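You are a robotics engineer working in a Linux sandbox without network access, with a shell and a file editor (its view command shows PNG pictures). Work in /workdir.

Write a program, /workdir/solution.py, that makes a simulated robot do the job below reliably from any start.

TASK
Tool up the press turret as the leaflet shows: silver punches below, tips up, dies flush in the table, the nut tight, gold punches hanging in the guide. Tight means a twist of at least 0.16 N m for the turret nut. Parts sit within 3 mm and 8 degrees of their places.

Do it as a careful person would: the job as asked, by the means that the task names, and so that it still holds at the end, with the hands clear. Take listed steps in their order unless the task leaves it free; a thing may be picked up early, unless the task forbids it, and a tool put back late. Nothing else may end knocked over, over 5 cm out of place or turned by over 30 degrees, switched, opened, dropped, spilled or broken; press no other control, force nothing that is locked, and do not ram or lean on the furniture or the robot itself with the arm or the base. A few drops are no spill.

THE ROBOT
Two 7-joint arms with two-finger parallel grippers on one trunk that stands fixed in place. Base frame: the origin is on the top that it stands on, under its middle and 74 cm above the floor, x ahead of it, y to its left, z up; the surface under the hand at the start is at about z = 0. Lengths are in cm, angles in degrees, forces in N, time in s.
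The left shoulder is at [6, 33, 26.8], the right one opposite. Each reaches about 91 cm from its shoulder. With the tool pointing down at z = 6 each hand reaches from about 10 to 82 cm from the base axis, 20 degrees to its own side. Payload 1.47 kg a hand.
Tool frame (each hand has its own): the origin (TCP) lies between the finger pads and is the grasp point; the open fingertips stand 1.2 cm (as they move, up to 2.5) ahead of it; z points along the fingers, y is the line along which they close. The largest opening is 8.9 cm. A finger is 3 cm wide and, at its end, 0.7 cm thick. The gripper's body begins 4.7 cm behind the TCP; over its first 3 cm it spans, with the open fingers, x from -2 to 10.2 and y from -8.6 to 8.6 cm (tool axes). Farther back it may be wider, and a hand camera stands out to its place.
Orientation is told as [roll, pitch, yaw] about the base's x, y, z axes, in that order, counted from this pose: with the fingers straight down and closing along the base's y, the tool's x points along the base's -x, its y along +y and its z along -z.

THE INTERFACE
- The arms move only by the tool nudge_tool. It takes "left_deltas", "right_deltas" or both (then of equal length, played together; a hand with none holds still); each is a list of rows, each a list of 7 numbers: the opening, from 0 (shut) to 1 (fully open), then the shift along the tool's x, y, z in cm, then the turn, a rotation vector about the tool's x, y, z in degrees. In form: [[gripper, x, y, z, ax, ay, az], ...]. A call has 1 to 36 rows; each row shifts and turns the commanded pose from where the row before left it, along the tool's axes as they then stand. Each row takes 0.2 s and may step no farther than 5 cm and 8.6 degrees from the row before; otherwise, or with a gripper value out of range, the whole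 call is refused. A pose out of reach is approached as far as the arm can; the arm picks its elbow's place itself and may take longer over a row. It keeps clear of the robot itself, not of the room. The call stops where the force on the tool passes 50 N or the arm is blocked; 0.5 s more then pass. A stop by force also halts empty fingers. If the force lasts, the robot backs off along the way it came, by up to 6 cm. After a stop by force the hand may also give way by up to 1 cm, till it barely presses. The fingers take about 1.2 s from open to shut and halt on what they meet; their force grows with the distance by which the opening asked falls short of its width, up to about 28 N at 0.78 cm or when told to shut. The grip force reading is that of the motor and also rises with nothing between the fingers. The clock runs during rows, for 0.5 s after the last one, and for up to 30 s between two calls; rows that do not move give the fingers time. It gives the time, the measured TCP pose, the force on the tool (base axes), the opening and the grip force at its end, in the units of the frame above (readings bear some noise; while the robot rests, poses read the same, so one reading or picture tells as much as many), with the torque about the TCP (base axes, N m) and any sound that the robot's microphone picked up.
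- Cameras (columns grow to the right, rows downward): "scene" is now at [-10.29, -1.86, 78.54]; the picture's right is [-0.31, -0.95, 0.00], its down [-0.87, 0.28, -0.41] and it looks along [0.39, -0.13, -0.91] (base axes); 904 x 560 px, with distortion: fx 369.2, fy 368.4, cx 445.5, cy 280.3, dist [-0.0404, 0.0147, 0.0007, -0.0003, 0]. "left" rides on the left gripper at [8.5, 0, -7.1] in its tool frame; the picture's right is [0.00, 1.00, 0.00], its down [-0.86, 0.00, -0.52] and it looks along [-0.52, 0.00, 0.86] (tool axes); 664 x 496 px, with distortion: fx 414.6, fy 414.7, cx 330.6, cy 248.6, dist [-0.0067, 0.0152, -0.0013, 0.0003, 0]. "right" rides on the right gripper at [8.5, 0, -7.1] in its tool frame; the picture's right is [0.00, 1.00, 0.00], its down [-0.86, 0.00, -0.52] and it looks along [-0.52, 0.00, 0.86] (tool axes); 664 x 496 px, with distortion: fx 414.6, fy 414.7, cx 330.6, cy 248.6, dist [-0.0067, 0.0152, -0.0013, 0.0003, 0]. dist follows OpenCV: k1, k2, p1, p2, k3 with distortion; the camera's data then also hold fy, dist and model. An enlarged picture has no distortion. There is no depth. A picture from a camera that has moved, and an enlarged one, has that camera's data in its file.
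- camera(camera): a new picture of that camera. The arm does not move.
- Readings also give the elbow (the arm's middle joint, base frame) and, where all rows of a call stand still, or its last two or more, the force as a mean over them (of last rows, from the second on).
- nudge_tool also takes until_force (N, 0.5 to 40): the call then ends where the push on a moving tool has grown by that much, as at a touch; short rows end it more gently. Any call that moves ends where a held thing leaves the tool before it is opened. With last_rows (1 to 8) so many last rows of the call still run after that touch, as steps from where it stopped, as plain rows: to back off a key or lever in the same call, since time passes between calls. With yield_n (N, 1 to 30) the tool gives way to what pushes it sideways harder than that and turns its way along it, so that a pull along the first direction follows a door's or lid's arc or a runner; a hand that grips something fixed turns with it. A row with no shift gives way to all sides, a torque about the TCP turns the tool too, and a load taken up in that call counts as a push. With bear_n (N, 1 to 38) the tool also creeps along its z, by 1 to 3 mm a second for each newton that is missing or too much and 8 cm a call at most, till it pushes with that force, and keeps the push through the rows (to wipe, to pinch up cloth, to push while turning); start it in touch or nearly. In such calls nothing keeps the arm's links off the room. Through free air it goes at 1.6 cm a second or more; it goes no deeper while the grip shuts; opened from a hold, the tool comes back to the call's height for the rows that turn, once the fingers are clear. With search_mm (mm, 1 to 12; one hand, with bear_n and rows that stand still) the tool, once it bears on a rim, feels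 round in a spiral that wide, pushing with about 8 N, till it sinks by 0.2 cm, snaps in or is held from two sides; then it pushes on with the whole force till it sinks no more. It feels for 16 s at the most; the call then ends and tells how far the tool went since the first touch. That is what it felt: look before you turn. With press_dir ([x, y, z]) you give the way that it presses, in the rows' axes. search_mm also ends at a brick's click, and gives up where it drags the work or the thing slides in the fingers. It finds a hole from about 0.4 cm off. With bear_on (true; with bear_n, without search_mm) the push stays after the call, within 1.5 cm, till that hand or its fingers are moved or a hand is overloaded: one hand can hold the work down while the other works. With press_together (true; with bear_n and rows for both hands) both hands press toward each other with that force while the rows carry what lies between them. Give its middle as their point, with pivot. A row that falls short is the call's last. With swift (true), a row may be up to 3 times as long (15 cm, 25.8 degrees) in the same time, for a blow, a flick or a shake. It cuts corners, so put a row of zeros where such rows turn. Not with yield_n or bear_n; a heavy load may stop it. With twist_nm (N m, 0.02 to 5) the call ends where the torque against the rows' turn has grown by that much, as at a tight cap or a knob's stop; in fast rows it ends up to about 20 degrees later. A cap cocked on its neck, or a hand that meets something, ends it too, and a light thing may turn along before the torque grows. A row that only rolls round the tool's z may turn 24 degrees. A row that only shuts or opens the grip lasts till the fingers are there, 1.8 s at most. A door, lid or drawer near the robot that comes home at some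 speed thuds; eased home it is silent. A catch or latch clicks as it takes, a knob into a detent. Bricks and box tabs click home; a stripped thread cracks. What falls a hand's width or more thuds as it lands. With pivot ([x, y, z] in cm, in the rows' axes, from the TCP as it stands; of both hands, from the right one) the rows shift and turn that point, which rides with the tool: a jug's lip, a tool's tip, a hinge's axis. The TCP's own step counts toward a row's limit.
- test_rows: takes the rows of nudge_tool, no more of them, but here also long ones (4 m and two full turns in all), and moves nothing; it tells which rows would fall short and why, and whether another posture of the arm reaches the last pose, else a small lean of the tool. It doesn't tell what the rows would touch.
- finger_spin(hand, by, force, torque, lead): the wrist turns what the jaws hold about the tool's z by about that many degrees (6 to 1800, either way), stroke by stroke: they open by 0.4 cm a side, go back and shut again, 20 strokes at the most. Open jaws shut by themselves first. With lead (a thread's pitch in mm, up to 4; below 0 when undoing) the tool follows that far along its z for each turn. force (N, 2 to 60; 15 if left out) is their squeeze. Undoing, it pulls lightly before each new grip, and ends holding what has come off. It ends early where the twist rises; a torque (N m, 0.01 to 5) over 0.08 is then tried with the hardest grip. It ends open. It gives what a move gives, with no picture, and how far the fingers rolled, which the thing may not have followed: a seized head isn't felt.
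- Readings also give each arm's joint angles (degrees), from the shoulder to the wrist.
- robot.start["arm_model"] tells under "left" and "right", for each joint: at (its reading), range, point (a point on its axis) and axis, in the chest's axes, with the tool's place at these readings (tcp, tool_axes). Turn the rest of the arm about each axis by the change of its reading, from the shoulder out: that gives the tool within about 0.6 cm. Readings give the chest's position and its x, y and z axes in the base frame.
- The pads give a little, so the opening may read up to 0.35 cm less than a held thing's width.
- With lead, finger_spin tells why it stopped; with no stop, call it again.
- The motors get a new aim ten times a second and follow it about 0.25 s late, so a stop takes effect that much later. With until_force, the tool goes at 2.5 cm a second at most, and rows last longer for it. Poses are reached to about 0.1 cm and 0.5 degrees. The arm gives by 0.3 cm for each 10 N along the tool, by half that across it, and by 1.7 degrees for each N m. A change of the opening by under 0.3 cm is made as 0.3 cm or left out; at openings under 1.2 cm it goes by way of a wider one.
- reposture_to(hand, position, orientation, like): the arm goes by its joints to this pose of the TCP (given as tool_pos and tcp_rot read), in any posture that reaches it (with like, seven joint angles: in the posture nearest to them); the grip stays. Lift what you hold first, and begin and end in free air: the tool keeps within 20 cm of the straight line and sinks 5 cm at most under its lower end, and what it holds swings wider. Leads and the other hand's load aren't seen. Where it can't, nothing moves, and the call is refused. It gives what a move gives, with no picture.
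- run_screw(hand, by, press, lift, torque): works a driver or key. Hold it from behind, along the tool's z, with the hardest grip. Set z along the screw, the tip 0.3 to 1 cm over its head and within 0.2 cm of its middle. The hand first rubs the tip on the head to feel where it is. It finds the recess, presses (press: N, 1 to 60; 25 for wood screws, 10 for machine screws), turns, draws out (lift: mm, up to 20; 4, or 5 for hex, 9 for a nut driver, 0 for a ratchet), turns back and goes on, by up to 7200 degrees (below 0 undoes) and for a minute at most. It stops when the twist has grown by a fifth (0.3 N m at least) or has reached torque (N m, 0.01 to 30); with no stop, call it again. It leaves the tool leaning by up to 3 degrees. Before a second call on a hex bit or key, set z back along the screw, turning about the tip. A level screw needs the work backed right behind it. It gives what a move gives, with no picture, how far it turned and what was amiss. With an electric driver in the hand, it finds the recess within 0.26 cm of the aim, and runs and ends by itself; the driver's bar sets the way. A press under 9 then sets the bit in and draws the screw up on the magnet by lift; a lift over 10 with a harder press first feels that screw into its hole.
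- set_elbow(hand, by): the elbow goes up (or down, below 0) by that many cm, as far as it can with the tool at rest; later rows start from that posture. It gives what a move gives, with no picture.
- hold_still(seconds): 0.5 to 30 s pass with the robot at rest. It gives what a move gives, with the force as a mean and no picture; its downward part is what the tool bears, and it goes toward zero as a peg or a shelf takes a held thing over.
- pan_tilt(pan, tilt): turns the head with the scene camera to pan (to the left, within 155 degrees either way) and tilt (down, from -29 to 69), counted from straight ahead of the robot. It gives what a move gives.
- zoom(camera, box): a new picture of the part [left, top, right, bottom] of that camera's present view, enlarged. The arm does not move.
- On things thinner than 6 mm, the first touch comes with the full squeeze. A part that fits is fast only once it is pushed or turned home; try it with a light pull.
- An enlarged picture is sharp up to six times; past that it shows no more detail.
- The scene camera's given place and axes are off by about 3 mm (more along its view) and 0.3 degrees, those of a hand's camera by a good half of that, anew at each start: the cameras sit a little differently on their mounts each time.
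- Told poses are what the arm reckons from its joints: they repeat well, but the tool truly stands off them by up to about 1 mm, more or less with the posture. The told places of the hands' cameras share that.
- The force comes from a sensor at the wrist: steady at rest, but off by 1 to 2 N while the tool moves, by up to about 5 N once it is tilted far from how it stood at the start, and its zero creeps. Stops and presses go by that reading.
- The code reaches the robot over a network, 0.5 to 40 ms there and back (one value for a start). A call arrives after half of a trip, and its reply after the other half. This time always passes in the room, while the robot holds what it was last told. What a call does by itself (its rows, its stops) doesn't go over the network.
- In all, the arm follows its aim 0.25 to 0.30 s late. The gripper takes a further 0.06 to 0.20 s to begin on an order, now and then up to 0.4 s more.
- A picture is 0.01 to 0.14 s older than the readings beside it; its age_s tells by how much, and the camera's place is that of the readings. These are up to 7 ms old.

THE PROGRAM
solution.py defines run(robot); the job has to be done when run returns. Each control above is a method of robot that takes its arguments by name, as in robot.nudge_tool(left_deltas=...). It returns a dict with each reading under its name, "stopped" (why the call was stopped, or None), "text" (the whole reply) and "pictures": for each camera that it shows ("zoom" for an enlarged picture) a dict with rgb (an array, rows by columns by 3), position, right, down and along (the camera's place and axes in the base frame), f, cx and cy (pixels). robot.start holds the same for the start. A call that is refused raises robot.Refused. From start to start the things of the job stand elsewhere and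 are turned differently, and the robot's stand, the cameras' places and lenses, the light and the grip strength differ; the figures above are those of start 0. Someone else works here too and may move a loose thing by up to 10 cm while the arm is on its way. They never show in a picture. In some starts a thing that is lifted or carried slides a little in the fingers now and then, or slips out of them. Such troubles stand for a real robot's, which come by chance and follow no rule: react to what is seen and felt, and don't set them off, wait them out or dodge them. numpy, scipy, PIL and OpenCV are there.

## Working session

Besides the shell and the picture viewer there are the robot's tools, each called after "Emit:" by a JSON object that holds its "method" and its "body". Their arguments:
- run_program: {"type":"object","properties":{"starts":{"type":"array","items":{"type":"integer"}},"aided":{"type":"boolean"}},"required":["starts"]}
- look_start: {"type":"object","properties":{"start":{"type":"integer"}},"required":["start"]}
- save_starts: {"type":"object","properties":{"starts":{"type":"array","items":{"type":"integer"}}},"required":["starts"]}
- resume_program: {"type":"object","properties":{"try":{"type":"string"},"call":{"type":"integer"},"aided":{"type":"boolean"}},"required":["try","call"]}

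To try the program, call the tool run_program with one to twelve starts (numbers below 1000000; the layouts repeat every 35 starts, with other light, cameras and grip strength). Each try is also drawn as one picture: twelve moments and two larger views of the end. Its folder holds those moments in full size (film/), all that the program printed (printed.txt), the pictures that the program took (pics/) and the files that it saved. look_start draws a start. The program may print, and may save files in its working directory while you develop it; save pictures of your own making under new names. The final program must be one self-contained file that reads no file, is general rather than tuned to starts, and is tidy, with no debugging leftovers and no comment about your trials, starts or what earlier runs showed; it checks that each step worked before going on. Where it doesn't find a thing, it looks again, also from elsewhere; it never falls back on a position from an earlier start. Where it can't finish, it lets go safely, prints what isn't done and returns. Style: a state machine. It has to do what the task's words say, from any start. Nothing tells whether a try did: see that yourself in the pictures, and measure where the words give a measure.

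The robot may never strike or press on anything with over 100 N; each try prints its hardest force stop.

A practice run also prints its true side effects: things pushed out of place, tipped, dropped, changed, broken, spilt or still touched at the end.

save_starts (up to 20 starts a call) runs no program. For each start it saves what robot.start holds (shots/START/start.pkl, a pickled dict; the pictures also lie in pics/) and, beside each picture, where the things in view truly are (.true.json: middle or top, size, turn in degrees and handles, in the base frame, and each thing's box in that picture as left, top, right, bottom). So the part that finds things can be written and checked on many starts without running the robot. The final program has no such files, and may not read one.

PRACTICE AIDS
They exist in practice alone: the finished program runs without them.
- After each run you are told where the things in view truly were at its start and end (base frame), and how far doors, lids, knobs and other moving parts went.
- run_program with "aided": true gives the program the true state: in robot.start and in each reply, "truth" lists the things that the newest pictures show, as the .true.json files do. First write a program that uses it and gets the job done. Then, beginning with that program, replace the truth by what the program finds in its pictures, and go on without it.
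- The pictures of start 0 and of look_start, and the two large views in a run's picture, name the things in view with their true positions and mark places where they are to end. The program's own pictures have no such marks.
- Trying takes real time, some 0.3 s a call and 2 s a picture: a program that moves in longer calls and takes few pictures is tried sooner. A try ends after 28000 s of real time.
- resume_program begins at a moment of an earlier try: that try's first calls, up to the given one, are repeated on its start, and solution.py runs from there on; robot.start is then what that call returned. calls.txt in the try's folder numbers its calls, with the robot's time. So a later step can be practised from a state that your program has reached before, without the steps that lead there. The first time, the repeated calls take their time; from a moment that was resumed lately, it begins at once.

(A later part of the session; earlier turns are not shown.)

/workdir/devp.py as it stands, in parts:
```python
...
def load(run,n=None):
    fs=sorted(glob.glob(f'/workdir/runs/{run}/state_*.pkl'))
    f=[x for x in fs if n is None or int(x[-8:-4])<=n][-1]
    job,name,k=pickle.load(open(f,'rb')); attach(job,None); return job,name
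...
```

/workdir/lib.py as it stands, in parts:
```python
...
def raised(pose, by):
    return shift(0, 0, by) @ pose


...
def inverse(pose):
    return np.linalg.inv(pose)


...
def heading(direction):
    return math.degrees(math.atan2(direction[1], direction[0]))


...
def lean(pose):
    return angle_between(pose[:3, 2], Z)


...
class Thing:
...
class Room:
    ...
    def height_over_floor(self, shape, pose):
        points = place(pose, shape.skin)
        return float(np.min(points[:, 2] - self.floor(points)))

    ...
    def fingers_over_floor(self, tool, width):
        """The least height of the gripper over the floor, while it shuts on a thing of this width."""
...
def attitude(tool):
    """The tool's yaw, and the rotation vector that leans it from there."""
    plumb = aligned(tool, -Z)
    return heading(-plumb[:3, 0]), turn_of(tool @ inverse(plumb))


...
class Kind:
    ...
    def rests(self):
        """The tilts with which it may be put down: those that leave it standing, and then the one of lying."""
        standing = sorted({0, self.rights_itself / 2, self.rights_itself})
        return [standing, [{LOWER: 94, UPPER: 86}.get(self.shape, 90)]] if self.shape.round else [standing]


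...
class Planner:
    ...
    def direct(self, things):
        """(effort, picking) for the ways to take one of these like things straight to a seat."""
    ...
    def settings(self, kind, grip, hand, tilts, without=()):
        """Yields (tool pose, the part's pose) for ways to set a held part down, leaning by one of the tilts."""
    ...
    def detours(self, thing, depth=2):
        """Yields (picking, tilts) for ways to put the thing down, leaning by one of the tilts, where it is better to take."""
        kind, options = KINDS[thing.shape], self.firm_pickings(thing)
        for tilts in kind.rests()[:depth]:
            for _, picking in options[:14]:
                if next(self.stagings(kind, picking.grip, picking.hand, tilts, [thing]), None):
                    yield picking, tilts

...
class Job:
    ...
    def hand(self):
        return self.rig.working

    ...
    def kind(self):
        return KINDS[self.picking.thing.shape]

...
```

```bash
cd /workdir && cat src/p8_find.py
```

```text
# ---------------------------------------------------------------------------------------------------------------------
# Finding the fixtures and the parts
# ---------------------------------------------------------------------------------------------------------------------

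WARM_PARTS = (UPPER, NUT, GUIDE)
UPRIGHT, FALLEN, PROPPED = range(3)
TILTS = {LOWER: ([0], [92, 180], [25, 50, 72, 110, 135]), UPPER: ([0], [88, 180], [25, 45, 70, 108, 130]),
         DIE: ([0], [28, 90], [14, 48, 68]), NUT: ([0], [25, 90, 155, 180], [12, 48, 68, 112, 132, 168]),
         TABLE: ([0], [9], [18, 28]), GUIDE: ([0], [9], [18, 28])}


def find_fixtures(rig, pan):
    """Finds the mat, the hub on it and the leaflet behind it with the scene camera."""
    rig.robot.pan_tilt(pan=pan, tilt=58)
    views = [enlarged(rig.robot, rig.scene, rig.scene.size * np.array([(0.18, 0.14), (0.82, 0.78)]))]
    poses = [shift(35, 0, MAT_TOP) @ turn(Z, yaw) for yaw in range(-12, 13, 3)]
    mat = best_fit(MAT, poses, grid(15, 40, 0.8), 0.6, views, (2, 2, 0.01, 0.01, 0.01, 3), reaches=(0.8, 0.6, 0.4, 0.3, 0.2, 0.15))
    poses = [mat.pose @ shift(MAT_HALF[0] + 8, 0, -MAT_TOP) @ turn(Z, yaw) for yaw in range(-12, 13, 2)]
    leaflet = best_fit(LEAFLET, poses, grid(9, 16, 0.6), 0.4, views, (1, 1, 0.01, 0.01, 0.01, 2), reaches=(0.5, 0.3, 0.2, 0.15))
    middle = place(mat.pose, [(x, y, z) for x in (-13, 13) for y in (-16, 16) for z in (0, 5)])
    views = [enlarged(rig.robot, rig.scene, box_around(rig.scene, views[0].told, middle))]
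    poses = [mat.pose @ turn(Z, yaw) for yaw in range(-90, -18, 9)]
    hub = best_fit(HUB, poses, grid(10, 12, 0.25), 0.18, views, (0.5, 0.5, 0.1, 0.1, 0.1, 6), reaches=(0.25, 0.15, 0.1, 0.08))
    if min(mat.score, hub.score, leaflet.score) < 0.15:
        raise Setback("the mat, the hub and the leaflet are not all in sight")
    room = rig.room
    room.mat, room.leaflet = Thing(MAT, mat.pose), Thing(LEAFLET, leaflet.pose, 1.0)
    room.hub = Thing(HUB, placed(aligned(hub.pose, Z), (*hub.pose[:2, 3], MAT_TOP)), 0.0)


def calibrate(rig, hand, first):
    """Corrects the hand's camera by the hub, seen all round from two heights.  The first hand tells where the hub is."""
    hub, views, misreadings = rig.room.hub, [], []
    bearing = heading(hub.pose[:3, 3] - hand.arm.shoulder)
    for height, winding in ((37, 180), (37, 295), (24.5, 295), (24.5, 180), (24.5, 65), (37, 65)):
        rig.travel(hand, tool_pose(hub.pose[:3, 3] + height * Z, bearing + winding))
        views.append(hand.look(surroundings(HUB, hub.pose, 0.9, top=5)))
        misreadings.append(hand.pose[:3, :3].T @ hand.misreading)
    hand.mount = shift(np.mean(misreadings, axis=0)) @ hand.mount
    seen = best_fit(HUB, [hub.pose], grid(1.2, 1.2, 0.15), 0.2, views, (0.5, 0.5, 0.001, 0.2, 0.2, 3), cameras=[hand.camera],
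                    reaches=(0.4, 0.3, 0.3, 0.2, 0.2, 0.15, 0.1, 0.07, 0.05, 0.03, 0.02, 0.02))
    if seen.score < 0.3:
        hand.camera.fix = np.eye(4)
        raise Setback(f"the {hand.side} camera does not make out the hub")
    if first:
        hub.pose = aligned(seen.pose, Z)
    else:
        hand.camera.offset = hub.pose[:3, 3] - seen.pose[:3, 3]
        hand.pose = shift(hand.camera.offset) @ hand.pose


def survey(rig, attempt):
    """Pictures of the whole work area from above; each attempt takes them from other places."""
    room, side = rig.room, (-1) ** attempt
    stops = [(1.5 - side * (7.5 + 2 * min(attempt, 3)) * (-1) ** k, y + 3 * (attempt % 3), 0)
             for k, y in enumerate((33, 20, 7, -7, -20, -34))]
    if rig.working and rig.working.pose[1, 3] < room.mat.pose[1, 3]:
        stops.reverse()
    groups = [group for group in (rig.look_down(place(room.mat.pose, stop)) for stop in stops) if group]
    if len(groups) < 3:
        raise Setback("the hands do not get over the mat")
    views = [view for group in groups for view in group]
    room.mat.pose = fit(MAT, room.mat.pose, views, (1, 1, 0.001, 0.001, 0.001, 1), reaches=(0.8, 0.5, 0.3, 0.2)).pose
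    register(room.mat, groups)
    seen = max((fit(LEAFLET, shift(offset) @ room.leaflet.pose, views, (0.7, 0.7, 0.01, 0.01, 0.01, 1), reaches=(0.5, 0.3, 0.2, 0.1))
                for offset in grid(0.8, 0.8, 0.8)), key=lambda seen: seen.score)
    room.leaflet = Thing(LEAFLET, seen.pose, 0.4 if seen.score > 0.5 else 1.0)
    places = floor_places(room, 2.5)
    places = places[room.beyond_mat(places) > 3]
    room.heaps = [Thing(HEAP, shift(spot), 1.5) for spot in places[looks_at(views, places + 3 * Z)[1] < blue_of(room, views)]]
    return views


def register(landmark, groups):
    """Corrects the place of each group of views by a thing that they show: an arm's reckoning varies with its posture."""
    cameras = [copy.copy(group[0].camera) for group in groups]
    for group, camera in zip(groups, cameras):
        camera.fix, camera.offset = np.eye(4), np.zeros(3)
        for view in group:
            view.told, view.camera = view.pose, camera
    fit(landmark.shape, landmark.pose, sum(groups, []), [0.001] * 6, reaches=(0.2, 0.1, 0.07, 0.05), cameras=cameras)


def resting(shape, tilt, yaw):
    """The shape leaning by the tilt towards the yaw, with its middle over the origin and its lowest point at z = 0."""
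    pose = turn(Z, yaw) @ turn(Y, tilt) @ shift(0, 0, -shape.length / 2)
    return raised(pose, -shape.lowest(pose))


def ways_to_rest(shape, manner):
    """Groups of poses in which a part may be found: one group for each tilt."""
    groups = []
    for tilt in TILTS[shape][manner]:
        step = 360 if tilt in (0, 180) else 90 if not shape.round else 10 if shape.length > 4 else 20 if 60 < tilt < 120 else 45
        groups.append([resting(shape, tilt, yaw) @ turn(Z, spin)
                       for yaw in range(0, 360, step) for spin in ([0] if shape.round else range(0, 72, 12))])
    return groups


def showing(views, point, margin):
    """Those of the views that hold the point or come within the margin of it."""
    def near(view):
        uv, depth = view.pixels(point)
        return np.all(np.abs(uv - view.size / 2) < view.size / 2 + margin * view.f / depth)
    return [view for view in views if near(view)]


def looks_at(views, points):
    """The median of what the views that show the points tell of their looks."""
    looks = np.full((len(views), len(points), 3), np.nan, np.float32)
    for view, told in zip(views, looks):
        uv, depth = view.pixels(points)
        shown = view.shows(uv, depth)
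        told[shown] = sample(view.looks, uv[:, None])[shown, 0]
    return np.sort(looks, axis=0)[np.isfinite(looks[..., 0]).sum(axis=0) // 2 % len(views), np.arange(len(points))].T


def blue_of(room, views):
    """The hue below which a place is as blue as the mat."""
    return np.nanmedian(looks_at(views, place(room.mat.pose, grid(*(MAT_HALF - 2), 2.0)))[2]) + 0.1


def floor_places(room, step):
    places = place(room.mat.pose, grid(*(MAT_HALF + (20, 22)), step))
    places[:, 2] = room.floor(places)
    return places


def likely_places(room, views, shape, height, step, manner):
    """The free places on the floor over which, at this height, the views show something of the part's colour."""
    places, upright = floor_places(room, step), manner == UPRIGHT
    places = places[places[:, 2] <= MAT_TOP]
    busy, warmest, coldest = looks_at(views, places + height * Z)
    steely = (coldest > blue_of(room, views)) | (upright & (room.beyond_mat(places) < 2))
    places = places[(busy > 0.35) & (warmest > 0.1 if shape in WARM_PARTS else steely)]
    behind = place(inverse(room.leaflet.pose), places)
    places = places[(behind[:, 0] < 0) | (np.abs(behind[:, 1]) > 22 + 0.5 * behind[:, 0])]
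    for thing in (room.hub, *room.loose, *room.robot_parts, *(room.holders() if manner != PROPPED else ())):
        places = places[thing.gap(places + 0.4 * Z) > min(0.7 * shape.radius, 0.35 * height) * (shape is not UPPER)]
    edge = places[np.abs(room.beyond_mat(places)) < 2.5] * (1, 1, 0) + MAT_TOP / 2 * Z
    held = [holder.pose[:3, 3] for holder in room.holders() if (holder.shape, shape) in ((RING, LOWER), (TUBE, UPPER))]
    return np.vstack([places, edge, *(held if upright else ())])


def has_its_colour(thing, views):
    """The guide is red, the nut and the upper punches are golden, and steel is of one grey, unlike the mat's labels."""
    shape, colours = thing.shape, [np.zeros((0, 3))]
    inside = np.vstack([circle(0, 0, 0.6 * np.interp(z, shape.heights, shape.radii), z, 1.0)[0]
                        for z in np.linspace(0.3, shape.length - 0.3, 8)]) if shape.round else circle(0, 0, 2.1, 2.0, 0.5)[0]
    for view in views:
        uv, depth = view.pixels(place(thing.pose, inside))
        colours.append(sample(view.rgb, uv[:, None])[view.shows(uv, depth), 0])
    colours = np.vstack(colours)
    if not len(colours):
        return False
    cold, warm = np.percentile(warmth(colours), (25, 75))
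    if shape in WARM_PARTS:
        return warm > 0.12 and (np.median(warmth(colours, against=1)) > 0.17) == (shape is GUIDE)
    return warm < 0.12 and warm - cold < 0.24


def likeness(shape, seen):
    """A steel part must show its tip or its bore as well, as the holders have rims like its own."""
    return math.sqrt(seen.score * min(seen.core, 1.3 * seen.score)) if shape in (LOWER, DIE) else seen.score


def sightings(shape, poses, places, views, count, sharpness):
    """(likeness, thing) for the likeliest among these poses and places of a part."""
    if not len(places):
        return
    scores = np.array([sweep(shape, pose, places, views, 0.15 if shape.round else 0.22, 8 if len(poses) == 1 else 16)
                       for pose in poses])
    for _ in range(count):
        which, where = np.unravel_index(scores.argmax(), scores.shape)
        alike = np.array([angle_between(pose[:3, 2], poses[which][:3, 2]) < 40 for pose in poses])
        scores[alike[:, None] & (np.linalg.norm(places[:, :2] - places[where, :2], axis=1) < 1.2)] = -1
        thing, tilting = Thing(shape, shift(places[where]) @ poses[which], 0.15), 1 if len(poses) == 1 else 8
        seen = fit(shape, thing.pose, showing(views, thing.middle, 4), (0.3, 0.3, 0.3, tilting, tilting, 6),
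                   reaches=(0.2, 0.15, 0.1, 0.08, sharpness, sharpness))
        thing.pose = seen.pose
        if has_its_colour(thing, views):
            yield likeness(shape, seen), thing


def overlap(one, other):
    heart = one.shape.skin[::3] * (0.6, 0.6, 0.9) + 0.05 * one.shape.length * Z
    return bool(np.any(other.gap(place(one.pose, heart)) == 0))


def can_be(room, thing):
    """Whether the thing rests on the floor, in a place that no other thing takes."""
    return -0.35 < room.height_over_floor(thing.shape, thing.pose) < 0.9 and not any(
        overlap(thing, other) or overlap(other, thing) for other in (room.hub, *room.fitted, *room.loose))


def part_near(room, views, point, reach, shapes):
    """The part of one of these shapes that close views show round the point, if any."""
    places, found = point * (1, 1, 0) + grid(reach, reach, 0.3), [(0, None)]
    floor = float(room.floor(point))
    places = np.vstack([places + height * Z for height in ([floor] if floor > MAT_TOP else (0, MAT_TOP / 2, MAT_TOP, 2 * MAT_TOP))])
    for manners in ([UPRIGHT, FALLEN], [PROPPED]) if len(views) > 1 else ():
        for shape, manner in itertools.product(shapes, manners):
            for poses in ways_to_rest(shape, manner):
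                count = 3 if manner == FALLEN or floor > MAT_TOP else 2
                found += [seen for seen in sightings(shape, poses, places, views, count, 0.07) if can_be(room, seen[1])]
        if max(score for score, _ in found) > 0.62:
            break
    score, thing = max(found, key=lambda seen: seen[0])
    return thing if score > 0.46 else None


def examine(rig, point, shapes):
    thing = part_near(rig.room, rig.look_round(point, 6.0), point, 2.4, shapes)
    if thing is None:
        rig.room.doubted.append(point)
    return thing


def spot_parts(rig, views, wanted, known):
    """Adds to the room's loose things till they are as many as wanted {shape: count}, or no more are to be seen.

    It begins with the places of the known things.  What the views leave in doubt is examined from close by.
    """
    room, examined = rig.room, []

    def missing():
        return collections.Counter(wanted) - collections.Counter(thing.shape for thing in room.loose)

    def among(points, thing):
        return any(flat_distance(thing.middle, point) < 2 for point in points)

    def still_there():
        for thing in known:
            yield from sightings(thing.shape, [thing.pose], np.zeros((1, 3)), views, 1, 0.05)

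    def anywhere(manner):
        for shape, count in missing().items():
            for poses in ways_to_rest(shape, manner):
                height = 1.8 * Thing(shape, poses[0]).middle[2] if shape.round else 2.5
                places = likely_places(room, views, shape, height, 0.3 if shape.round else 0.45, manner)
                yield from sightings(shape, poses, places, views, count + (6 if shape.round and manner != PROPPED else 1), 0.05)

    for found, sure, doubtful in ((still_there(), 0.42, 0.25), (anywhere(UPRIGHT), 0.44, 0.36),
                                  (anywhere(FALLEN), math.inf, 0.2), (anywhere(PROPPED), math.inf, 0.25)):
        patience = len(examined) + 6
        for score, thing in sorted(found, key=lambda seen: -seen[0]):
            if thing.shape not in missing() or any(overlap(thing, other) for other in room.loose):
                continue
            if score > sure and can_be(room, thing) and not among(room.doubted, thing):
                room.loose.append(thing)
            elif score > doubtful and len(examined) < patience and not among(examined, thing):
                part = examine(rig, thing.middle, missing())
                (room.loose if part else examined).append(part or thing.middle)
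    return missing()


def between_fingers(pose):
    """A part's pose in the tool's frame, once the fingers have shut on its sides and pushed it to their middle."""
    pose = aligned(pose, unit(pose[:3, 2] * (1, 0, 1)))
    return placed(pose, pose[:3, 3] * (1, 0, 1))


def in_fingers(held, hand, views, slide=1.2):
    """The fit of a held part: where it was taken, unless it is plain that it has slid or swung from there."""
    shape, pads = held.shape, shift(0, 0, 2.0)
    kept = fit(shape, hand.pose @ held.pose, views, (0.04, 0.04, 0.05, 0.3, 0.3, 3), reaches=WIDE)
    if kept.score > 0.68:
        return kept
    swings, spins = (range(-90, 91, 4), [0]) if shape.round else (range(-15, 16, 5), range(-36, 36, 6))
    poses = [hand.pose @ pads @ turn(Y, swing) @ inverse(pads) @ held.pose @ turn(Z, spin) for swing in swings for spin in spins]
    offsets = (grid(slide, 0, 0.1, slide) if shape.round else grid(0.6, 0, 0.15, slide)) @ hand.pose[:3, :3].T
    slid = best_fit(shape, poses, offsets, 0.08, views, (0.12, 0.12, 0.12, 1, 3, 3), starts=6, reaches=WIDE)
    return slid if slid.score > kept.score + 0.06 else kept


def over_seat(kind, seat, views):
    """The part that the views show in or over this seat, and its height over it; None where there is none."""
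    shape = upper_part(kind.shape, kind.sunk - 0.15) if kind.spots is STATIONS else kind.shape
    poses = [seat @ turn(Z, spin) for spin in ([0] if shape.round else range(-6, 7, 3))]
    offsets = np.outer(np.arange(0, kind.entry + 0.3, 0.1), Z)
    seen = best_fit(shape, poses, offsets, 0.1, views, (0.03, 0.03, 0.3, 0.3, 0.3, 3), starts=4)
    if likeness(kind.shape, seen) < 0.3 or lean(seen.pose) > 8:
        return None, None
    return Thing(kind.shape, seen.pose), seen.pose[2, 3] - seat[2, 3]
```

```bash
cd /workdir && cat src/p7_rig.py src/p5_room.py
```

```text
# ---------------------------------------------------------------------------------------------------------------------
# The two hands in the room.  One works while the other waits at its side
# ---------------------------------------------------------------------------------------------------------------------

TRAVEL_ROOM = 1.6
TALLEST_PART = 8.0                                      # an empty hand travels over it, as things may have been moved


def crowding(gap):
    """How unwelcome a gap is: not at all from 1.5 cm on, and beyond measure under 2 mm."""
    return math.inf if gap < 0.2 else max(0.0, 1.5 - gap) ** 2 / (gap + 0.1)


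def easiest(options):
    """Those of the options (effort, ...) that can be done, the easiest first."""
    return sorted((option for option in options if option[0] < 25), key=lambda option: option[0])


class Rig:
    def __init__(self, robot):
        self.robot = robot
        self.hands = [Hand(robot, side) for side in ("left", "right")]
        self.scene = Camera("scene", robot.start["pictures"]["scene"])
        self.room = Room([hand.arm.shoulder for hand in self.hands])
        self.own_parts = Obstacles(self.room.robot_parts)
        self.working = None

    def unfold(self):
        """Takes both hands up and aside, whatever their postures."""
        for hand in self.hands:
            hand.play(hand.rows([placed(hand.pose, (*hand.pose[:2, 3], hand.parking[2, 3]))], 4.5))
        for hand in sorted(self.hands, key=lambda hand: flat_distance(hand.pose[:3, 3], hand.parking[:3, 3])):
            hand.reposture(hand.parking)

    def use(self, hand):
        if self.working not in (None, hand):
            self.travel(self.working, self.working.parking)
            if abs(self.working.joints[2]) > 45:
                self.working.reposture(self.working.parking)
        self.working = hand

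    def route(self, hand, goal, joints, load):
        """Straight up, across as low as things allow, and straight down: three lists of poses.

        The load is a thing with its pose in the tool's frame.
        """
        across = hand.sweep_to(goal, joints)
        obstacles = self.room.obstacles()
        opening = hand.width if load else max(hand.width, hand.opening)

        def clear(tool):
            room = obstacles.to_gripper(tool, opening), obstacles.to_links(tool[None, :3, 3] - WRIST * tool[:3, 2])
            if load:
                room += obstacles.to_part(load.shape, tool @ load.pose), load.shape.lowest(tool @ load.pose) - MAT_TOP
            return min(*room, place(tool, hand_boxes(2.0)[2])[:, 2].min() - (MAT_TOP if load else TALLEST_PART)) > TRAVEL_ROOM

        heights = []
        for pose in across:
            heights.append(pose[2, 3] + next((lift for lift in range(40) if clear(raised(pose, lift))), 0))
        heights = np.array([max(heights[max(0, k - 1):k + 2]) for k in range(len(heights))])
        heights = np.minimum(np.maximum.accumulate(heights), np.maximum.accumulate(heights[::-1])[::-1])
        across = [raised(pose, height - pose[2, 3]) for pose, height in zip(across, heights)]
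        return across[:1], across[1:], [goal]

    def travel(self, hand, goal, load=None, onward=()):
        """Takes the hand to the goal, provided that the arm can go on from there through the onward poses."""
        self.use(hand)
        joints = hand.arm.posture(goal)
        up, across, down = ([], [], []) if joints is None else self.route(hand, goal, joints, load)
        if joints is None or not hand.reaches([*up, *across, *down, *onward]):
            hand.barred.append([goal, *onward][-1])
            raise NoWay(f"the {hand.side} arm finds no way")
        rows = []
        for poses, start, pace in ((up, hand.pose, 3.0), (across, up[0], 4.9), (down, across[-1], 3.0)):
            if len(poses) > 1 or np.abs(poses[0] - start).max() > 0.01:
                rows += hand.rows(poses, pace, start=start) + hand.still(1)
        hand.play(rows + hand.still(1))
        hand.confirm(goal)

    def effort(self, hand, pose, obstacles):
        """How unwelcome the arm's posture is for this pose of the tool."""
        joints = hand.arm.posture(pose)
        if joints is None or any(np.abs(pose - other)[:3].max(axis=0) @ (3, 3, 3, 0.5) < 1.5 for other in hand.barred):
            return math.inf
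        balls = hand.arm.balls(joints)
        room = min(obstacles.to_links(balls), balls[:, 2].min() - LINK_RADIUS - MAT_TOP)
        cramped = max(0.0, 2 - self.own_parts.to_links(balls)) ** 2 / 4 + crowding(self.own_parts.to_gripper(pose, 4.0))
        return hand.arm.strain(joints) + crowding(room - 0.5) + cramped + np.abs(joints - hand.joints).max() / 600

    def aim(self, point, yaws, slope, distance):
        """Brings a hand's camera to look at the point, at this slope from the vertical and towards one of the yaws."""
        mount, obstacles, options = self.hands[0].mount, self.room.obstacles(), []
        for hand, yaw in itertools.product(self.hands, yaws):
            pose = tool_pose(np.zeros(3), yaw, angle_between(mount[:3, 2], Z) - slope)
            pose = placed(pose, point - place(pose @ mount, distance * Z))
            effort = self.effort(hand, pose, obstacles) + crowding(obstacles.to_gripper(pose, FULL_OPENING) - 1.5)
            options.append((effort + 0.5 * (hand is not self.working), hand, pose))
        for _, hand, pose in easiest(options)[:6]:
            hand.opening = FULL_OPENING
            with contextlib.suppress(NoWay):
                self.travel(hand, pose)
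                return hand
        return None

    def look_down(self, point):
        """Pictures from straight above the point, which together fill a hand camera's view."""
        hand = self.aim(point, range(0, 360, 30), 0, 41)
        corners = itertools.product((0, 0.48), repeat=2) if hand else ()
        return [hand.picture(hand.camera.size * np.array([corner, np.add(corner, 0.52)])) for corner in corners]

    def look_round(self, point, radius, slope=18, distance=36):
        """Close pictures of what is within the radius of the point, from three sides, or failing one from above."""
        views = []
        for yaws, slope in [(range(side - 40, side + 41, 20), slope) for side in (0, 120, 240)] + [(range(0, 360, 30), 0)]:
            hand = len(views) < 3 and self.aim(point, yaws, slope, distance)
            if hand:
                views.append(hand.look(point + radius * np.vstack([np.eye(3), -np.eye(3)])))
        return views


# ---------------------------------------------------------------------------------------------------------------------
# What stands where, and how near the robot comes to it
# ---------------------------------------------------------------------------------------------------------------------

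@dataclass(eq=False)
class Thing:
    shape: Shape
    pose: np.ndarray
    margin: float = 0.1                                 # by how much it may stand off that pose

    @property
    def middle(self):
        return place(self.pose, self.shape.length / 2 * Z)

    def gap(self, points):
        return self.shape.gap(place(inverse(self.pose), points))


class Room:
    def __init__(self, shoulders):
        self.robot_parts = [Thing(PEDESTAL, shift(x, y, 0), 0.8) for x, y, _ in shoulders] + [Thing(MAST, np.eye(4), 0.8)]
        self.mat = self.hub = self.leaflet = None
        self.loose, self.fitted, self.heaps = [], [], []
        self.doubted = []                               # places where only a close look is to be trusted

    def holders(self):
        return [Thing(shape, self.mat.pose @ at) for shape, at in HOLDERS]

    def beyond_mat(self, points):
        """How far the points are outside the mat, seen from above; below zero they are over it."""
        return (np.abs(place(inverse(self.mat.pose), points)[..., :2]) - MAT_HALF).max(axis=-1)

    def floor(self, points):
        """The height of what lies under the points: the bench, the mat or the turret's topmost disc."""
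        disc = max(thing.pose[2, 3] + DISC_TOPS[thing.shape] for thing in (self.hub, *self.fitted) if thing.shape in DISC_TOPS)
        over_turret = np.linalg.norm(points[..., :2] - self.hub.pose[:2, 3], axis=-1) < 5.2
        return np.where(over_turret, disc, np.where(self.beyond_mat(points) < 0, MAT_TOP, 0.0))

    def height_over_floor(self, shape, pose):
        points = place(pose, shape.skin)
        return float(np.min(points[:, 2] - self.floor(points)))

    def obstacles(self, without=()):
        things = [self.hub, self.leaflet, *self.holders(), *self.heaps, *self.loose, *self.fitted]
        return Obstacles([thing for thing in things if thing is not None and thing not in without])

    def fingers_over_floor(self, tool, width):
        """The least height of the gripper over the floor, while it shuts on a thing of this width."""
        opening = width + 1.2
        corners = place(tool, np.vstack([hand_boxes(round(gap, 1))[2] for gap in (opening, width)]))
        height = np.min(corners[:, 2] - np.maximum(self.floor(corners), MAT_TOP * (self.beyond_mat(corners) < 0.15)))
        if corners[:, 2].min() < MAT_TOP + 0.3:
            height = min(height, Obstacles([self.mat]).to_gripper(tool, opening) + self.mat.margin)
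        return float(height)


class Obstacles:
    """Things as a cloud of points.  All distances to it are cut off at FAR."""
    FAR = 3.0

    def __init__(self, things):
        self.points = np.vstack([place(thing.pose, thing.shape.skin) for thing in things]).astype(np.float32)
        self.margins = np.concatenate([np.full(len(thing.shape.skin), thing.margin, np.float32) for thing in things])

    def above(self, z):
        high = self.points[:, 2] > z
        self.points, self.margins = self.points[high], self.margins[high]
        return self

    def near(self, pose, low, high):
        local = (self.points - pose[:3, 3].astype(np.float32)) @ pose[:3, :3].astype(np.float32)
        inside = np.all((local > np.subtract(low, self.FAR)) & (local < np.add(high, self.FAR)), axis=1)
        return local[inside], self.margins[inside]

    def to_gripper(self, tool, opening):
        middles, halves, corners = hand_boxes(round(opening, 1))
        points, margins = self.near(tool, corners.min(axis=0), corners.max(axis=0))
        outside = np.maximum(np.abs(points[:, None] - middles) - halves, 0)
        return float(np.min(np.sqrt(np.einsum("nkc,nkc->nk", outside, outside).min(axis=1)) - margins, initial=self.FAR))

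    def to_part(self, shape, pose):
        points, margins = self.near(pose, (-shape.radius, -shape.radius, 0), (shape.radius, shape.radius, shape.length))
        return float(np.min(shape.gap(points) - margins, initial=self.FAR))

    def to_links(self, balls):
        high = self.points[:, 2] > balls[:, 2].min() - LINK_RADIUS - self.FAR
        gaps = np.linalg.norm(self.points[high, None] - balls.astype(np.float32), axis=2).min(axis=1) - self.margins[high]
        return float(np.min(gaps - LINK_RADIUS, initial=self.FAR))
```

```bash
cd /workdir && cat devp.py lg.sh; grep -n -E '^(==|     plan|      examine|[a-z_]+: )' runs/025_start48/log.txt | grep -n -A60 -m1 'plan upper.*\[86' | cut -c1-170 | head -90
```

```text
"""offline helpers on recorded runs"""
import sys; sys.path.insert(0,'/workdir')
from devrun import *
from devv import *
import re
def load(run,n=None):
    fs=sorted(glob.glob(f'/workdir/runs/{run}/state_*.pkl'))
    f=[x for x in fs if n is None or int(x[-8:-4])<=n][-1]
    job,name,k=pickle.load(open(f,'rb')); attach(job,None); return job,name
def zooms(run):
    """call number -> picture file"""
    calls=[l.split() for l in open(f'/workdir/runs/{run}/calls.txt')]
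    ns=[int(c[0]) for c in calls if c[-1]=='zoom']
    fs=sorted(glob.glob(f'/workdir/runs/{run}/pics/*_zoom.png'),key=lambda f:int(os.path.basename(f).split('_')[0]))
    return dict(zip(ns,fs))
def view(run,n,hand,width=None):
    p=loadpic(zooms(run)[n]); v=View(hand.camera,p)
    if width is not None:
        tool=shift(hand.camera.offset)@v.told@inverse(hand.mount)
        v=View(hand.camera,p,hand.mount@hand.camera.fix,finger_boxes(width)[:6]); v.tool=tool
    return v
#!/bin/bash
# setbacks with context: lg.sh rundir [before] [after]
grep -n -E '^[a-z_]+: ' -B${2:-6} -A${3:-0} $1/log.txt | cut -c1-${4:-210}
214:526:     plan upper punch [ 25.01 -20.33   0.8 ] left yaw 71 lean 3 3.9 [86]
215-527:== [548] t=1048 real=1649 approach  right
216-528:== [553] t=1067 real=1663 sight  left
217-530:== [554] t=1067 real=1663 take  left
218-534:== [559] t=1074 real=1670 set_aside upper punch left
219-542:      examine [39.06 -0.99  1.59] -> ('upper punch', array([39.15, -1.11,  1.49]), 86)
220-543:== [575] t=1100 real=1705 choose  left
221-544:     plan upper punch [39.15 -1.11  1.49] left yaw -150 lean 4 3.9 [86]
222-545:== [575] t=1100 real=1712 approach  left
223-546:== [577] t=1112 real=1721 sight  left
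224-548:== [578] t=1112 real=1722 take  left
225-552:== [582] t=1118 real=1730 set_aside upper punch left
226-558:      examine [39.06 -0.99  1.59] -> ('upper punch', array([39.14, -1.06,  1.48]), 86)
227-559:== [598] t=1146 real=1765 choose  left
228-560:     plan upper punch [39.14 -1.06  1.48] left yaw -150 lean 4 3.9 [86]
229-561:== [598] t=1146 real=1772 approach  left
230-562:== [600] t=1158 real=1780 sight  left
231-564:== [601] t=1158 real=1781 take  left
232-568:== [605] t=1164 real=1789 set_aside upper punch left
233-573:      examine [39.06 -0.99  1.59] -> ('upper punch', array([39.17, -1.03,  1.45]), 86)
234-574:== [621] t=1192 real=1821 choose  left
235-575:     plan upper punch [39.17 -1.03  1.45] left yaw -150 lean 4 3.9 [86]
236-576:== [621] t=1192 real=1828 approach  left
237-577:== [623] t=1204 real=1836 sight  left
238-579:== [624] t=1204 real=1836 take  left
239-583:== [629] t=1211 real=1845 set_aside upper punch left
240-589:      examine [39.06 -0.99  1.59] -> ('upper punch', array([39.12, -1.06,  1.45]), 86)
241-590:== [645] t=1239 real=1878 choose  left
242-591:     plan upper punch [39.12 -1.06  1.45] left yaw -150 lean 4 3.9 [86]
243-592:== [645] t=1239 real=1884 approach  left
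244-593:== [647] t=1249 real=1891 sight  left
245-595:== [648] t=1249 real=1892 take  left
246-599:== [652] t=1255 real=1901 set_aside upper punch left
247-604:      examine [39.06 -0.99  1.59] -> ('upper punch', array([39.19, -1.01,  1.38]), 86)
248-605:== [668] t=1283 real=1934 choose  left
249-606:     plan upper punch [39.19 -1.01  1.38] left yaw -150 lean 4 3.9 [86]
250-607:== [668] t=1283 real=1941 approach  left
251-608:== [670] t=1293 real=1949 sight  left
252-610:== [671] t=1293 real=1949 take  left
253-614:== [675] t=1300 real=1960 set_aside upper punch left
254-620:      examine [39.06 -0.99  1.59] -> ('upper punch', array([39.08, -0.94,  1.37]), 86)
255-621:== [691] t=1327 real=1995 choose  left
256-622:     plan upper punch [39.08 -0.94  1.37] left yaw -150 lean 4 3.9 [86]
257-623:== [691] t=1327 real=2002 approach  left
258-624:== [693] t=1339 real=2010 sight  left
259-626:== [694] t=1339 real=2011 take  left
260-630:== [698] t=1345 real=2021 set_aside upper punch left
261-635:      examine [39.06 -0.99  1.59] -> ('upper punch', array([39.16, -1.05,  1.4 ]), 86)
262-636:== [714] t=1373 real=2056 choose  left
263-637:     plan upper punch [39.16 -1.05  1.4 ] left yaw -150 lean 4 3.9 [86]
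264-638:== [714] t=1373 real=2063 approach  left
265-639:== [716] t=1384 real=2071 sight  left
266-641:== [717] t=1384 real=2072 take  left
267-645:== [721] t=1390 real=2080 set_aside upper punch left
268-650:      examine [39.06 -0.99  1.59] -> ('upper punch', array([39.11, -1.03,  1.38]), 86)
269-651:== [737] t=1418 real=2116 choose  left
270-652:     plan upper punch [39.11 -1.03  1.38] left yaw -150 lean 4 3.9 [86]
271-653:== [737] t=1418 real=2122 approach  left
272-654:== [739] t=1428 real=2130 sight  left
273-656:== [740] t=1428 real=2131 take  left
274-660:== [744] t=1434 real=2141 set_aside upper punch left
```

```bash
cd /workdir && sed -n 552,558p runs/025_start48/log.txt | cut -c1-220; cat > t46.py <<'EOF'
from devp import *
np.set_printoptions(precision=2,suppress=True)
job,name=load('025_start48',582); print(name, job.tilts)
pl=job.planner; held=job.held; hand=job.hand; kind=job.kind
print('held',held.pose, 'barred',[len(h.barred) for h in job.rig.hands])
for h in job.rig.hands:
    for b in h.barred: print(h.side,b[:3,3],attitude(b))
print('loose',[(t.shape.name,t.middle) for t in job.room.loose])
grip=inverse(held.pose)
for tilts in kind.rests():
    print(tilts)
    for i,(tool,pose) in enumerate(itertools.islice(pl.settings(kind,grip,hand,tilts),14)):
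        thing=Thing(kind.shape,pose)
        on=pl.direct([thing])
        d=next(pl.detours(thing,1),None) if lean(pose)>45 else None
        print(i,thing.middle,'head %.0f lean %.0f'%(heading(pose[:3,2]),lean(pose)),'direct',on and (round(on[0][0],1),on[0][1].hand.side),'detour',d and (d[0].hand.side,d[1]))
EOF
time python t46.py
```

```text
== [582] t=1118 real=1730 set_aside upper punch left
      TRUTH [583] upper punch [39.1, -1.2, 3.1] tilt 86 yaw -64.0
      fit in_fingers upper punch: [42.08  0.6   2.76] lean 86.3 yaw -149.8 score 0.77/0.77 moved [ 0.01 -0.05  0.05] [-0.22  0.32 -0.52]
   [586] nudge_tool: ["stopped in row 21 (left hand): the force on the tool changed by as much as was asked; the commanded pose now lies on the row's line, as far along as the tool got"]
      feel [586] at [36.02 -2.81  3.82] err [ 0.06 -0.02  0.45] F [ 0.8 -0.2  0.5] T [ 0.04  0.13 -0.01] w 1.85 stopped in row 21 (left hand): the force on the tool changed by as much as was asked; the commanded pose now
      grip [587] at [36.01 -2.8   3.79] err  F [ 0.7 -0.1  0.4] T [ 0.01  0.09 -0.02] w 2.63 
      examine [39.06 -0.99  1.59] -> ('upper punch', array([39.14, -1.06,  1.48]), 86)
set_aside [86]
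held [[-0.    0.   -1.    7.14]
 [ 0.    1.    0.    0.  ]
 [ 1.   -0.   -0.    2.24]
 [ 0.    0.    0.    1.  ]] barred [5, 11]
left [ 24.26 -24.69  26.28] (80.0, array([-12.93,   2.28,  -0.  ]))
left [ 25.8  -24.7   26.28] (100.0, array([-12.93,  -2.28,   0.  ]))
left [ 27.25 -24.17  26.28] (119.99999999999999, array([-11.37,  -6.56,  -0.  ]))
left [ 28.44 -23.18  26.28] (140.0, array([ -8.44, -10.06,  -0.  ]))
left [ 29.21 -21.84  26.28] (160.0, array([ -4.49, -12.34,   0.  ]))
right [21.19 15.54  8.  ] (23.089643592980657, array([  9.9 , -23.21,  -0.  ]))
right [21.16 15.65  8.  ] (15.589643592980662, array([  6.78, -24.31,  -0.  ]))
right [21.24 15.44  8.  ] (30.58964359298065, array([ 12.84, -21.72,   0.  ]))
right [27.19 26.13  6.62] (-92.0133303430004, array([-17.77,   0.5 ,   0.  ]))
right [27.51 26.07  6.63] (-107.00367866244605, array([-17.  ,   5.13,  -0.  ]))
right [27.8  25.94  6.63] (-121.99332188229319, array([-15.05,   9.4 ,  -0.  ]))
right [26.87 26.1   6.62] (-77.02161968893004, array([-17.33,  -4.18,  -0.  ]))
right [23.31 21.35  8.12] (-89.4363657834235, array([-18.01,  -0.18,  -0.  ]))
right [23.14 21.34  8.12] (-81.93636578342351, array([-17.83,  -2.53,  -0.  ]))
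right [20.23 37.96  4.33] (-159.34077528235036, array([-0.46,  0.08,  0.  ]))
right [ 23.63 -24.32   2.89] (-108.99155978304752, array([ 53.7 , -18.48,   0.  ]))
loose []
[0]
[86]
0 [39.06 -0.99  1.59] head -150 lean 86 direct (np.float64(3.7), 'left') detour None
1 [39.06 -0.99  1.59] head 180 lean 86 direct (np.float64(4.0), 'left') detour None
2 [39.06 -0.99  1.59] head -120 lean 86 direct (np.float64(3.7), 'left') detour None
3 [39.06 -0.99  1.59] head 150 lean 86 direct [] detour None
4 [39.06 -0.99  1.59] head -90 lean 86 direct (np.float64(3.9), 'left') detour None
5 [39.06 -0.99  1.59] head 120 lean 86 direct [] detour None
6 [39.06 -0.99  1.59] head 90 lean 86 direct (np.float64(2.4), 'right') detour None
7 [39.06 -0.99  1.59] head 60 lean 86 direct (np.float64(3.9), 'left') detour None
8 [39.06 -0.99  1.59] head 30 lean 86 direct [] detour None
9 [39.06 -0.99  1.59] head 0 lean 86 direct [] detour None
10 [39.06 -0.99  1.59] head -60 lean 86 direct [] detour None
11 [39.06 -0.99  1.59] head -30 lean 86 direct [] detour None
12 [39.06  2.01  1.59] head -150 lean 86 direct (np.float64(3.7), 'left') detour None
13 [39.06  2.01  1.59] head 180 lean 86 direct (np.float64(4.4), 'left') detour None
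real	0m21.066s
user	0m21.139s
sys	0m0.064s
```

```bash
cd /workdir && cat > t46.py <<'EOF'
from devp import *
np.set_printoptions(precision=2,suppress=True)
for run,n in (('025_start48',598),('025_start48',714)):
    job,name=load(run,n); print(name)
    pl=job.planner
    t=job.room.loose[0]
    print(t.middle,job.room.height_over_floor(t.shape,t.pose),heading(t.pose[:3,2]),lean(t.pose))
    for dz in (0,0.05,0.1,0.15,0.2):
        th=Thing(t.shape,raised(t.pose,dz)); job.room.loose=[th]
        on=pl.direct([th]); print(dz,on and (round(on[0][0],1),on[0][1].hand.side, job.room.fingers_over_floor(on[0][1].tool,1.9)))
EOF
time python t46.py; grep -n -E '^(==|     plan|      examine|[a-z_]+: )' runs/025_start50/log.txt | sed -n '/\[3[5-9][0-9]\]/,/\[50[0-9]\]/p' | grep -v -E 'approach|sight|take' | cut -c1-170 | head -50
```

```text
approach
[39.14 -1.06  1.48] -0.11418149788258225 -149.85898796992956 85.98483623495957
0 []
0.05 []
0.1 (np.float64(3.7), 'left', 0.19738189594690048)
0.15 (np.float64(3.7), 'left', 0.2473818959469003)
0.2 (np.float64(3.7), 'left', 0.297381895946901)
approach
[39.16 -1.05  1.4 ] -0.18982157948565703 -149.95041875667263 86.12127340712074
0 []
0.05 []
0.1 []
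0.15 (np.float64(3.7), 'left', 0.16068086146861416)
0.2 (np.float64(3.7), 'left', 0.21068086146861442)
175:== [350] t=607 real=875 choose  left
176:     plan lower punch [18.05  6.59  1.41] left yaw 160 lean 15 3.4 [94]
184:== [357] t=622 real=896 set_aside lower punch left
192:      examine [20.94 -1.05  1.59] -> ('lower punch', array([20.95, -0.93,  1.42]), 94)
193:== [373] t=650 real=927 choose  left
194:     plan lower punch [20.95 -0.93  1.42] left yaw -150 lean 4 3.4 [94]
202:== [380] t=664 real=944 set_aside lower punch left
210:      examine [20.94 -1.05  1.59] -> ('lower punch', array([21.63, -1.02,  1.46]), 92)
211:== [396] t=691 real=979 choose  left
212:     plan lower punch [21.63 -1.02  1.46] left yaw 180 lean 2 3.4 [94]
220:== [403] t=719 real=1016 set_aside lower punch left
227:      examine [20.94 -1.05  1.59] -> ('lower punch', array([21.56, -0.77,  1.4 ]), 94)
228:== [419] t=747 real=1055 choose  left
229:     plan lower punch [21.56 -0.77  1.4 ] left yaw -150 lean 4 3.4 [94]
237:== [426] t=762 real=1074 set_aside lower punch left
244:      examine [20.94 -1.05  1.59] -> ('lower punch', array([21.76, -1.12,  1.37]), 94)
245:== [442] t=789 real=1111 choose  left
246:     plan lower punch [21.76 -1.12  1.37] left yaw 180 lean 4 3.4 [94]
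254:== [449] t=811 real=1145 set_aside lower punch left
261:      examine [20.94 -1.05  1.59] -> ('lower punch', array([21.85, -0.53,  1.45]), 94)
262:== [465] t=839 real=1182 choose  left
263:     plan lower punch [21.85 -0.53  1.45] left yaw -150 lean 4 3.4 [94]
271:== [472] t=855 real=1205 set_aside lower punch left
278:      examine [20.94 -1.05  1.59] -> ('lower punch', array([19.6 , -1.67,  3.97]), 24)
279:== [488] t=884 real=1248 choose  left
280:     plan lower punch [19.6  -1.67  3.97] left yaw -39 lean 1 3.4 None
284:      examine [19.6  -1.67  3.97] -> ('lower punch', array([21.64, -0.77,  1.49]), 93)
285:== [502] t=914 real=1283 choose  left
real	0m6.566s
user	0m6.722s
sys	0m0.048s
```

```bash
cd /workdir && grep -n -i -B8 -A3 'blocked' runs/025_start50/log.txt | cut -c1-260 | head -70; ls runs/025_start50 | grep -v state_ ; ls runs/025_start50/film
```

```text
638-      best over_seat upper punch: [27.79 -9.99 10.01] lean 0.0 score 0.74/0.00
639-== [884] t=1691 real=2484 choose  left
640-     plan upper punch [ 28.25 -51.15   0.71] right yaw -83 lean 56 3.9 None
641-== [884] t=1691 real=2485 approach  left
642-== [888] t=1704 real=2495 sight  right
643-      best sight upper punch: [ 27.93 -47.82   0.41] lean 86.4 score 0.59/0.47
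644-== [889] t=1704 real=2496 take  right
645-      feel [891] at [ 29.26 -55.51   3.39] err [ 0.42 -0.14  0.64] F [-1.3  0.6 -0.3] T [ 0.03 -0.17 -0.13] w 3.83 
646:   [892] nudge_tool: ['stopped in row 2 (right hand): the arm was blocked (forearm on something outside); the commanded pose is now the measured one']
647:take: the right hand did not get through: stopped in row 2 (right hand): the arm was blocked (forearm on something outside); the commanded pose is now the measured one
648-== [892] t=1708 real=2501 recover  right
649-== [893] t=1711 real=2503 search  right
650-      fit survey mat: [ 29.97 -13.05   0.8 ] lean 0.0 yaw 0.0 score 0.92/0.00 moved [-0.01  0.04 -0.  ] [-0.    0.    0.05]
651-      examine [ 28.49 -51.36   0.05] -> ('upper punch', array([ 28.23, -51.15,   0.74]), 86)
652-     upper punch [ 28.23 -51.15   0.74] lean 86
653-== [939] t=1749 real=2554 choose  right
654-     plan upper punch [ 28.23 -51.15   0.74] right yaw -83 lean 56 3.9 None
655-== [939] t=1749 real=2554 approach  right
656-== [941] t=1757 real=2560 sight  right
657-      best sight upper punch: [ 27.93 -47.83   0.44] lean 86.3 score 0.62/0.53
658-== [942] t=1757 real=2561 take  right
659:   [944] nudge_tool: ['stopped in row 11 (right hand): the arm was blocked (forearm on something outside); the commanded pose is now the measured one']
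660:      feel [944] at [ 29.24 -55.65   4.33] err [ 0.41 -0.28  1.54] F [-1.7  0.6 -0.4] T [ 0.04 -0.21 -0.17] w 3.93 stopped in row 11 (right hand): the arm was blocked (forearm on something outside); the commanded pose is now the measured one
661-take: the fingers met something on their way to the upper punch
662-== [944] t=1761 real=2565 recover  right
663-== [945] t=1763 real=2567 search  right
calls.txt
film
film.png
log.txt
pics
printed.txt
solution.py
00_0s.png
01_42s.png
02_81s.png
03_211s.png
04_299s.png
05_434s.png
06_643s.png
07_891s.png
08_1162s.png
09_1464s.png
10_1740s.png
11_2000s.png
```

Emit:
{"method": "look_start", "body": {"start": 50}}

```text
clock: 0.0
left_tool_pos: [31.91, -3.13, 38.0]
left_tcp_rot: [0.0, 0.1, 0.1]
left_contact_force: [0.0, 0.0, 0.0]
left_ft_torque: [0.0, 0.0, 0.0]
left_width: 8.88
left_finger_force: 0.0
left_joint angles: [42.2, -5.8, 11.3, 98.2, 1.1, 87.5, -126.6]
left_elbow: [6.9, 30.79, 56.48]
right_tool_pos: [39.85, -50.17, 33.59]
right_tcp_rot: [0.1, 0.1, 0.0]
right_contact_force: [0.0, 0.0, 0.0]
right_ft_torque: [0.0, 0.0, 0.0]
right_width: 8.88
right_finger_force: 0.0
right_joint angles: [-63.4, -22.7, 29.5, 118.3, 11.1, 81.9, 142.6]
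right_elbow: [5.1, -25.49, 55.61]
chest position: [-0.01, -0.01, 26.81]
chest axes: [[1.0, -0.0002, 0.0], [0.0002, 1.0, 0.0], [0.0, 0.0, 1.0]]
head pan, tilt: [-12.1, 60.1]
pictures: runs/026_start50/pics/000_scene.png, runs/026_start50/pics/000_right.png, runs/026_start50/pics/000_left.png
```

View /workdir/runs/026_start50/pics/000_scene.png

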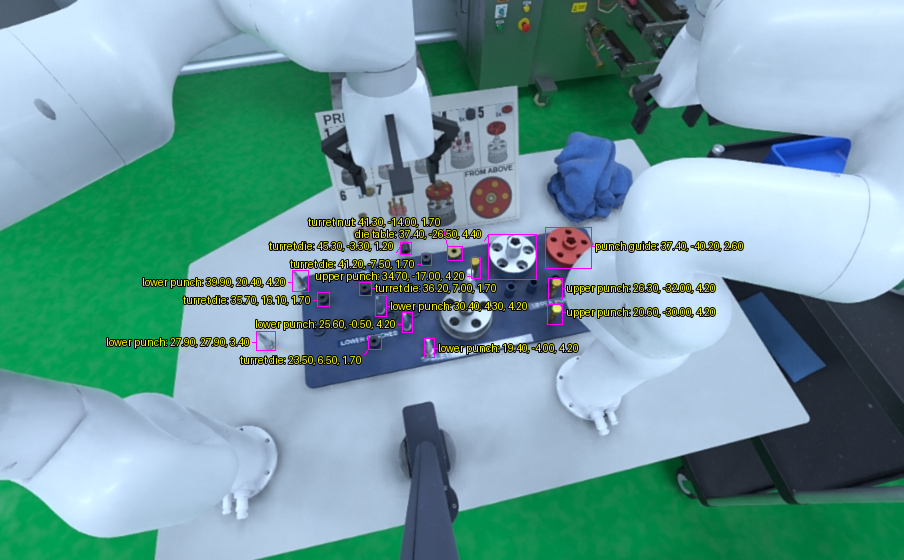

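View /workdir/runs/025_start50/film/10_1740s.png

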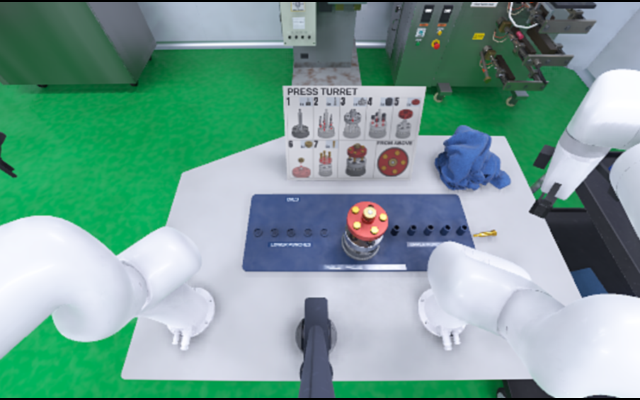

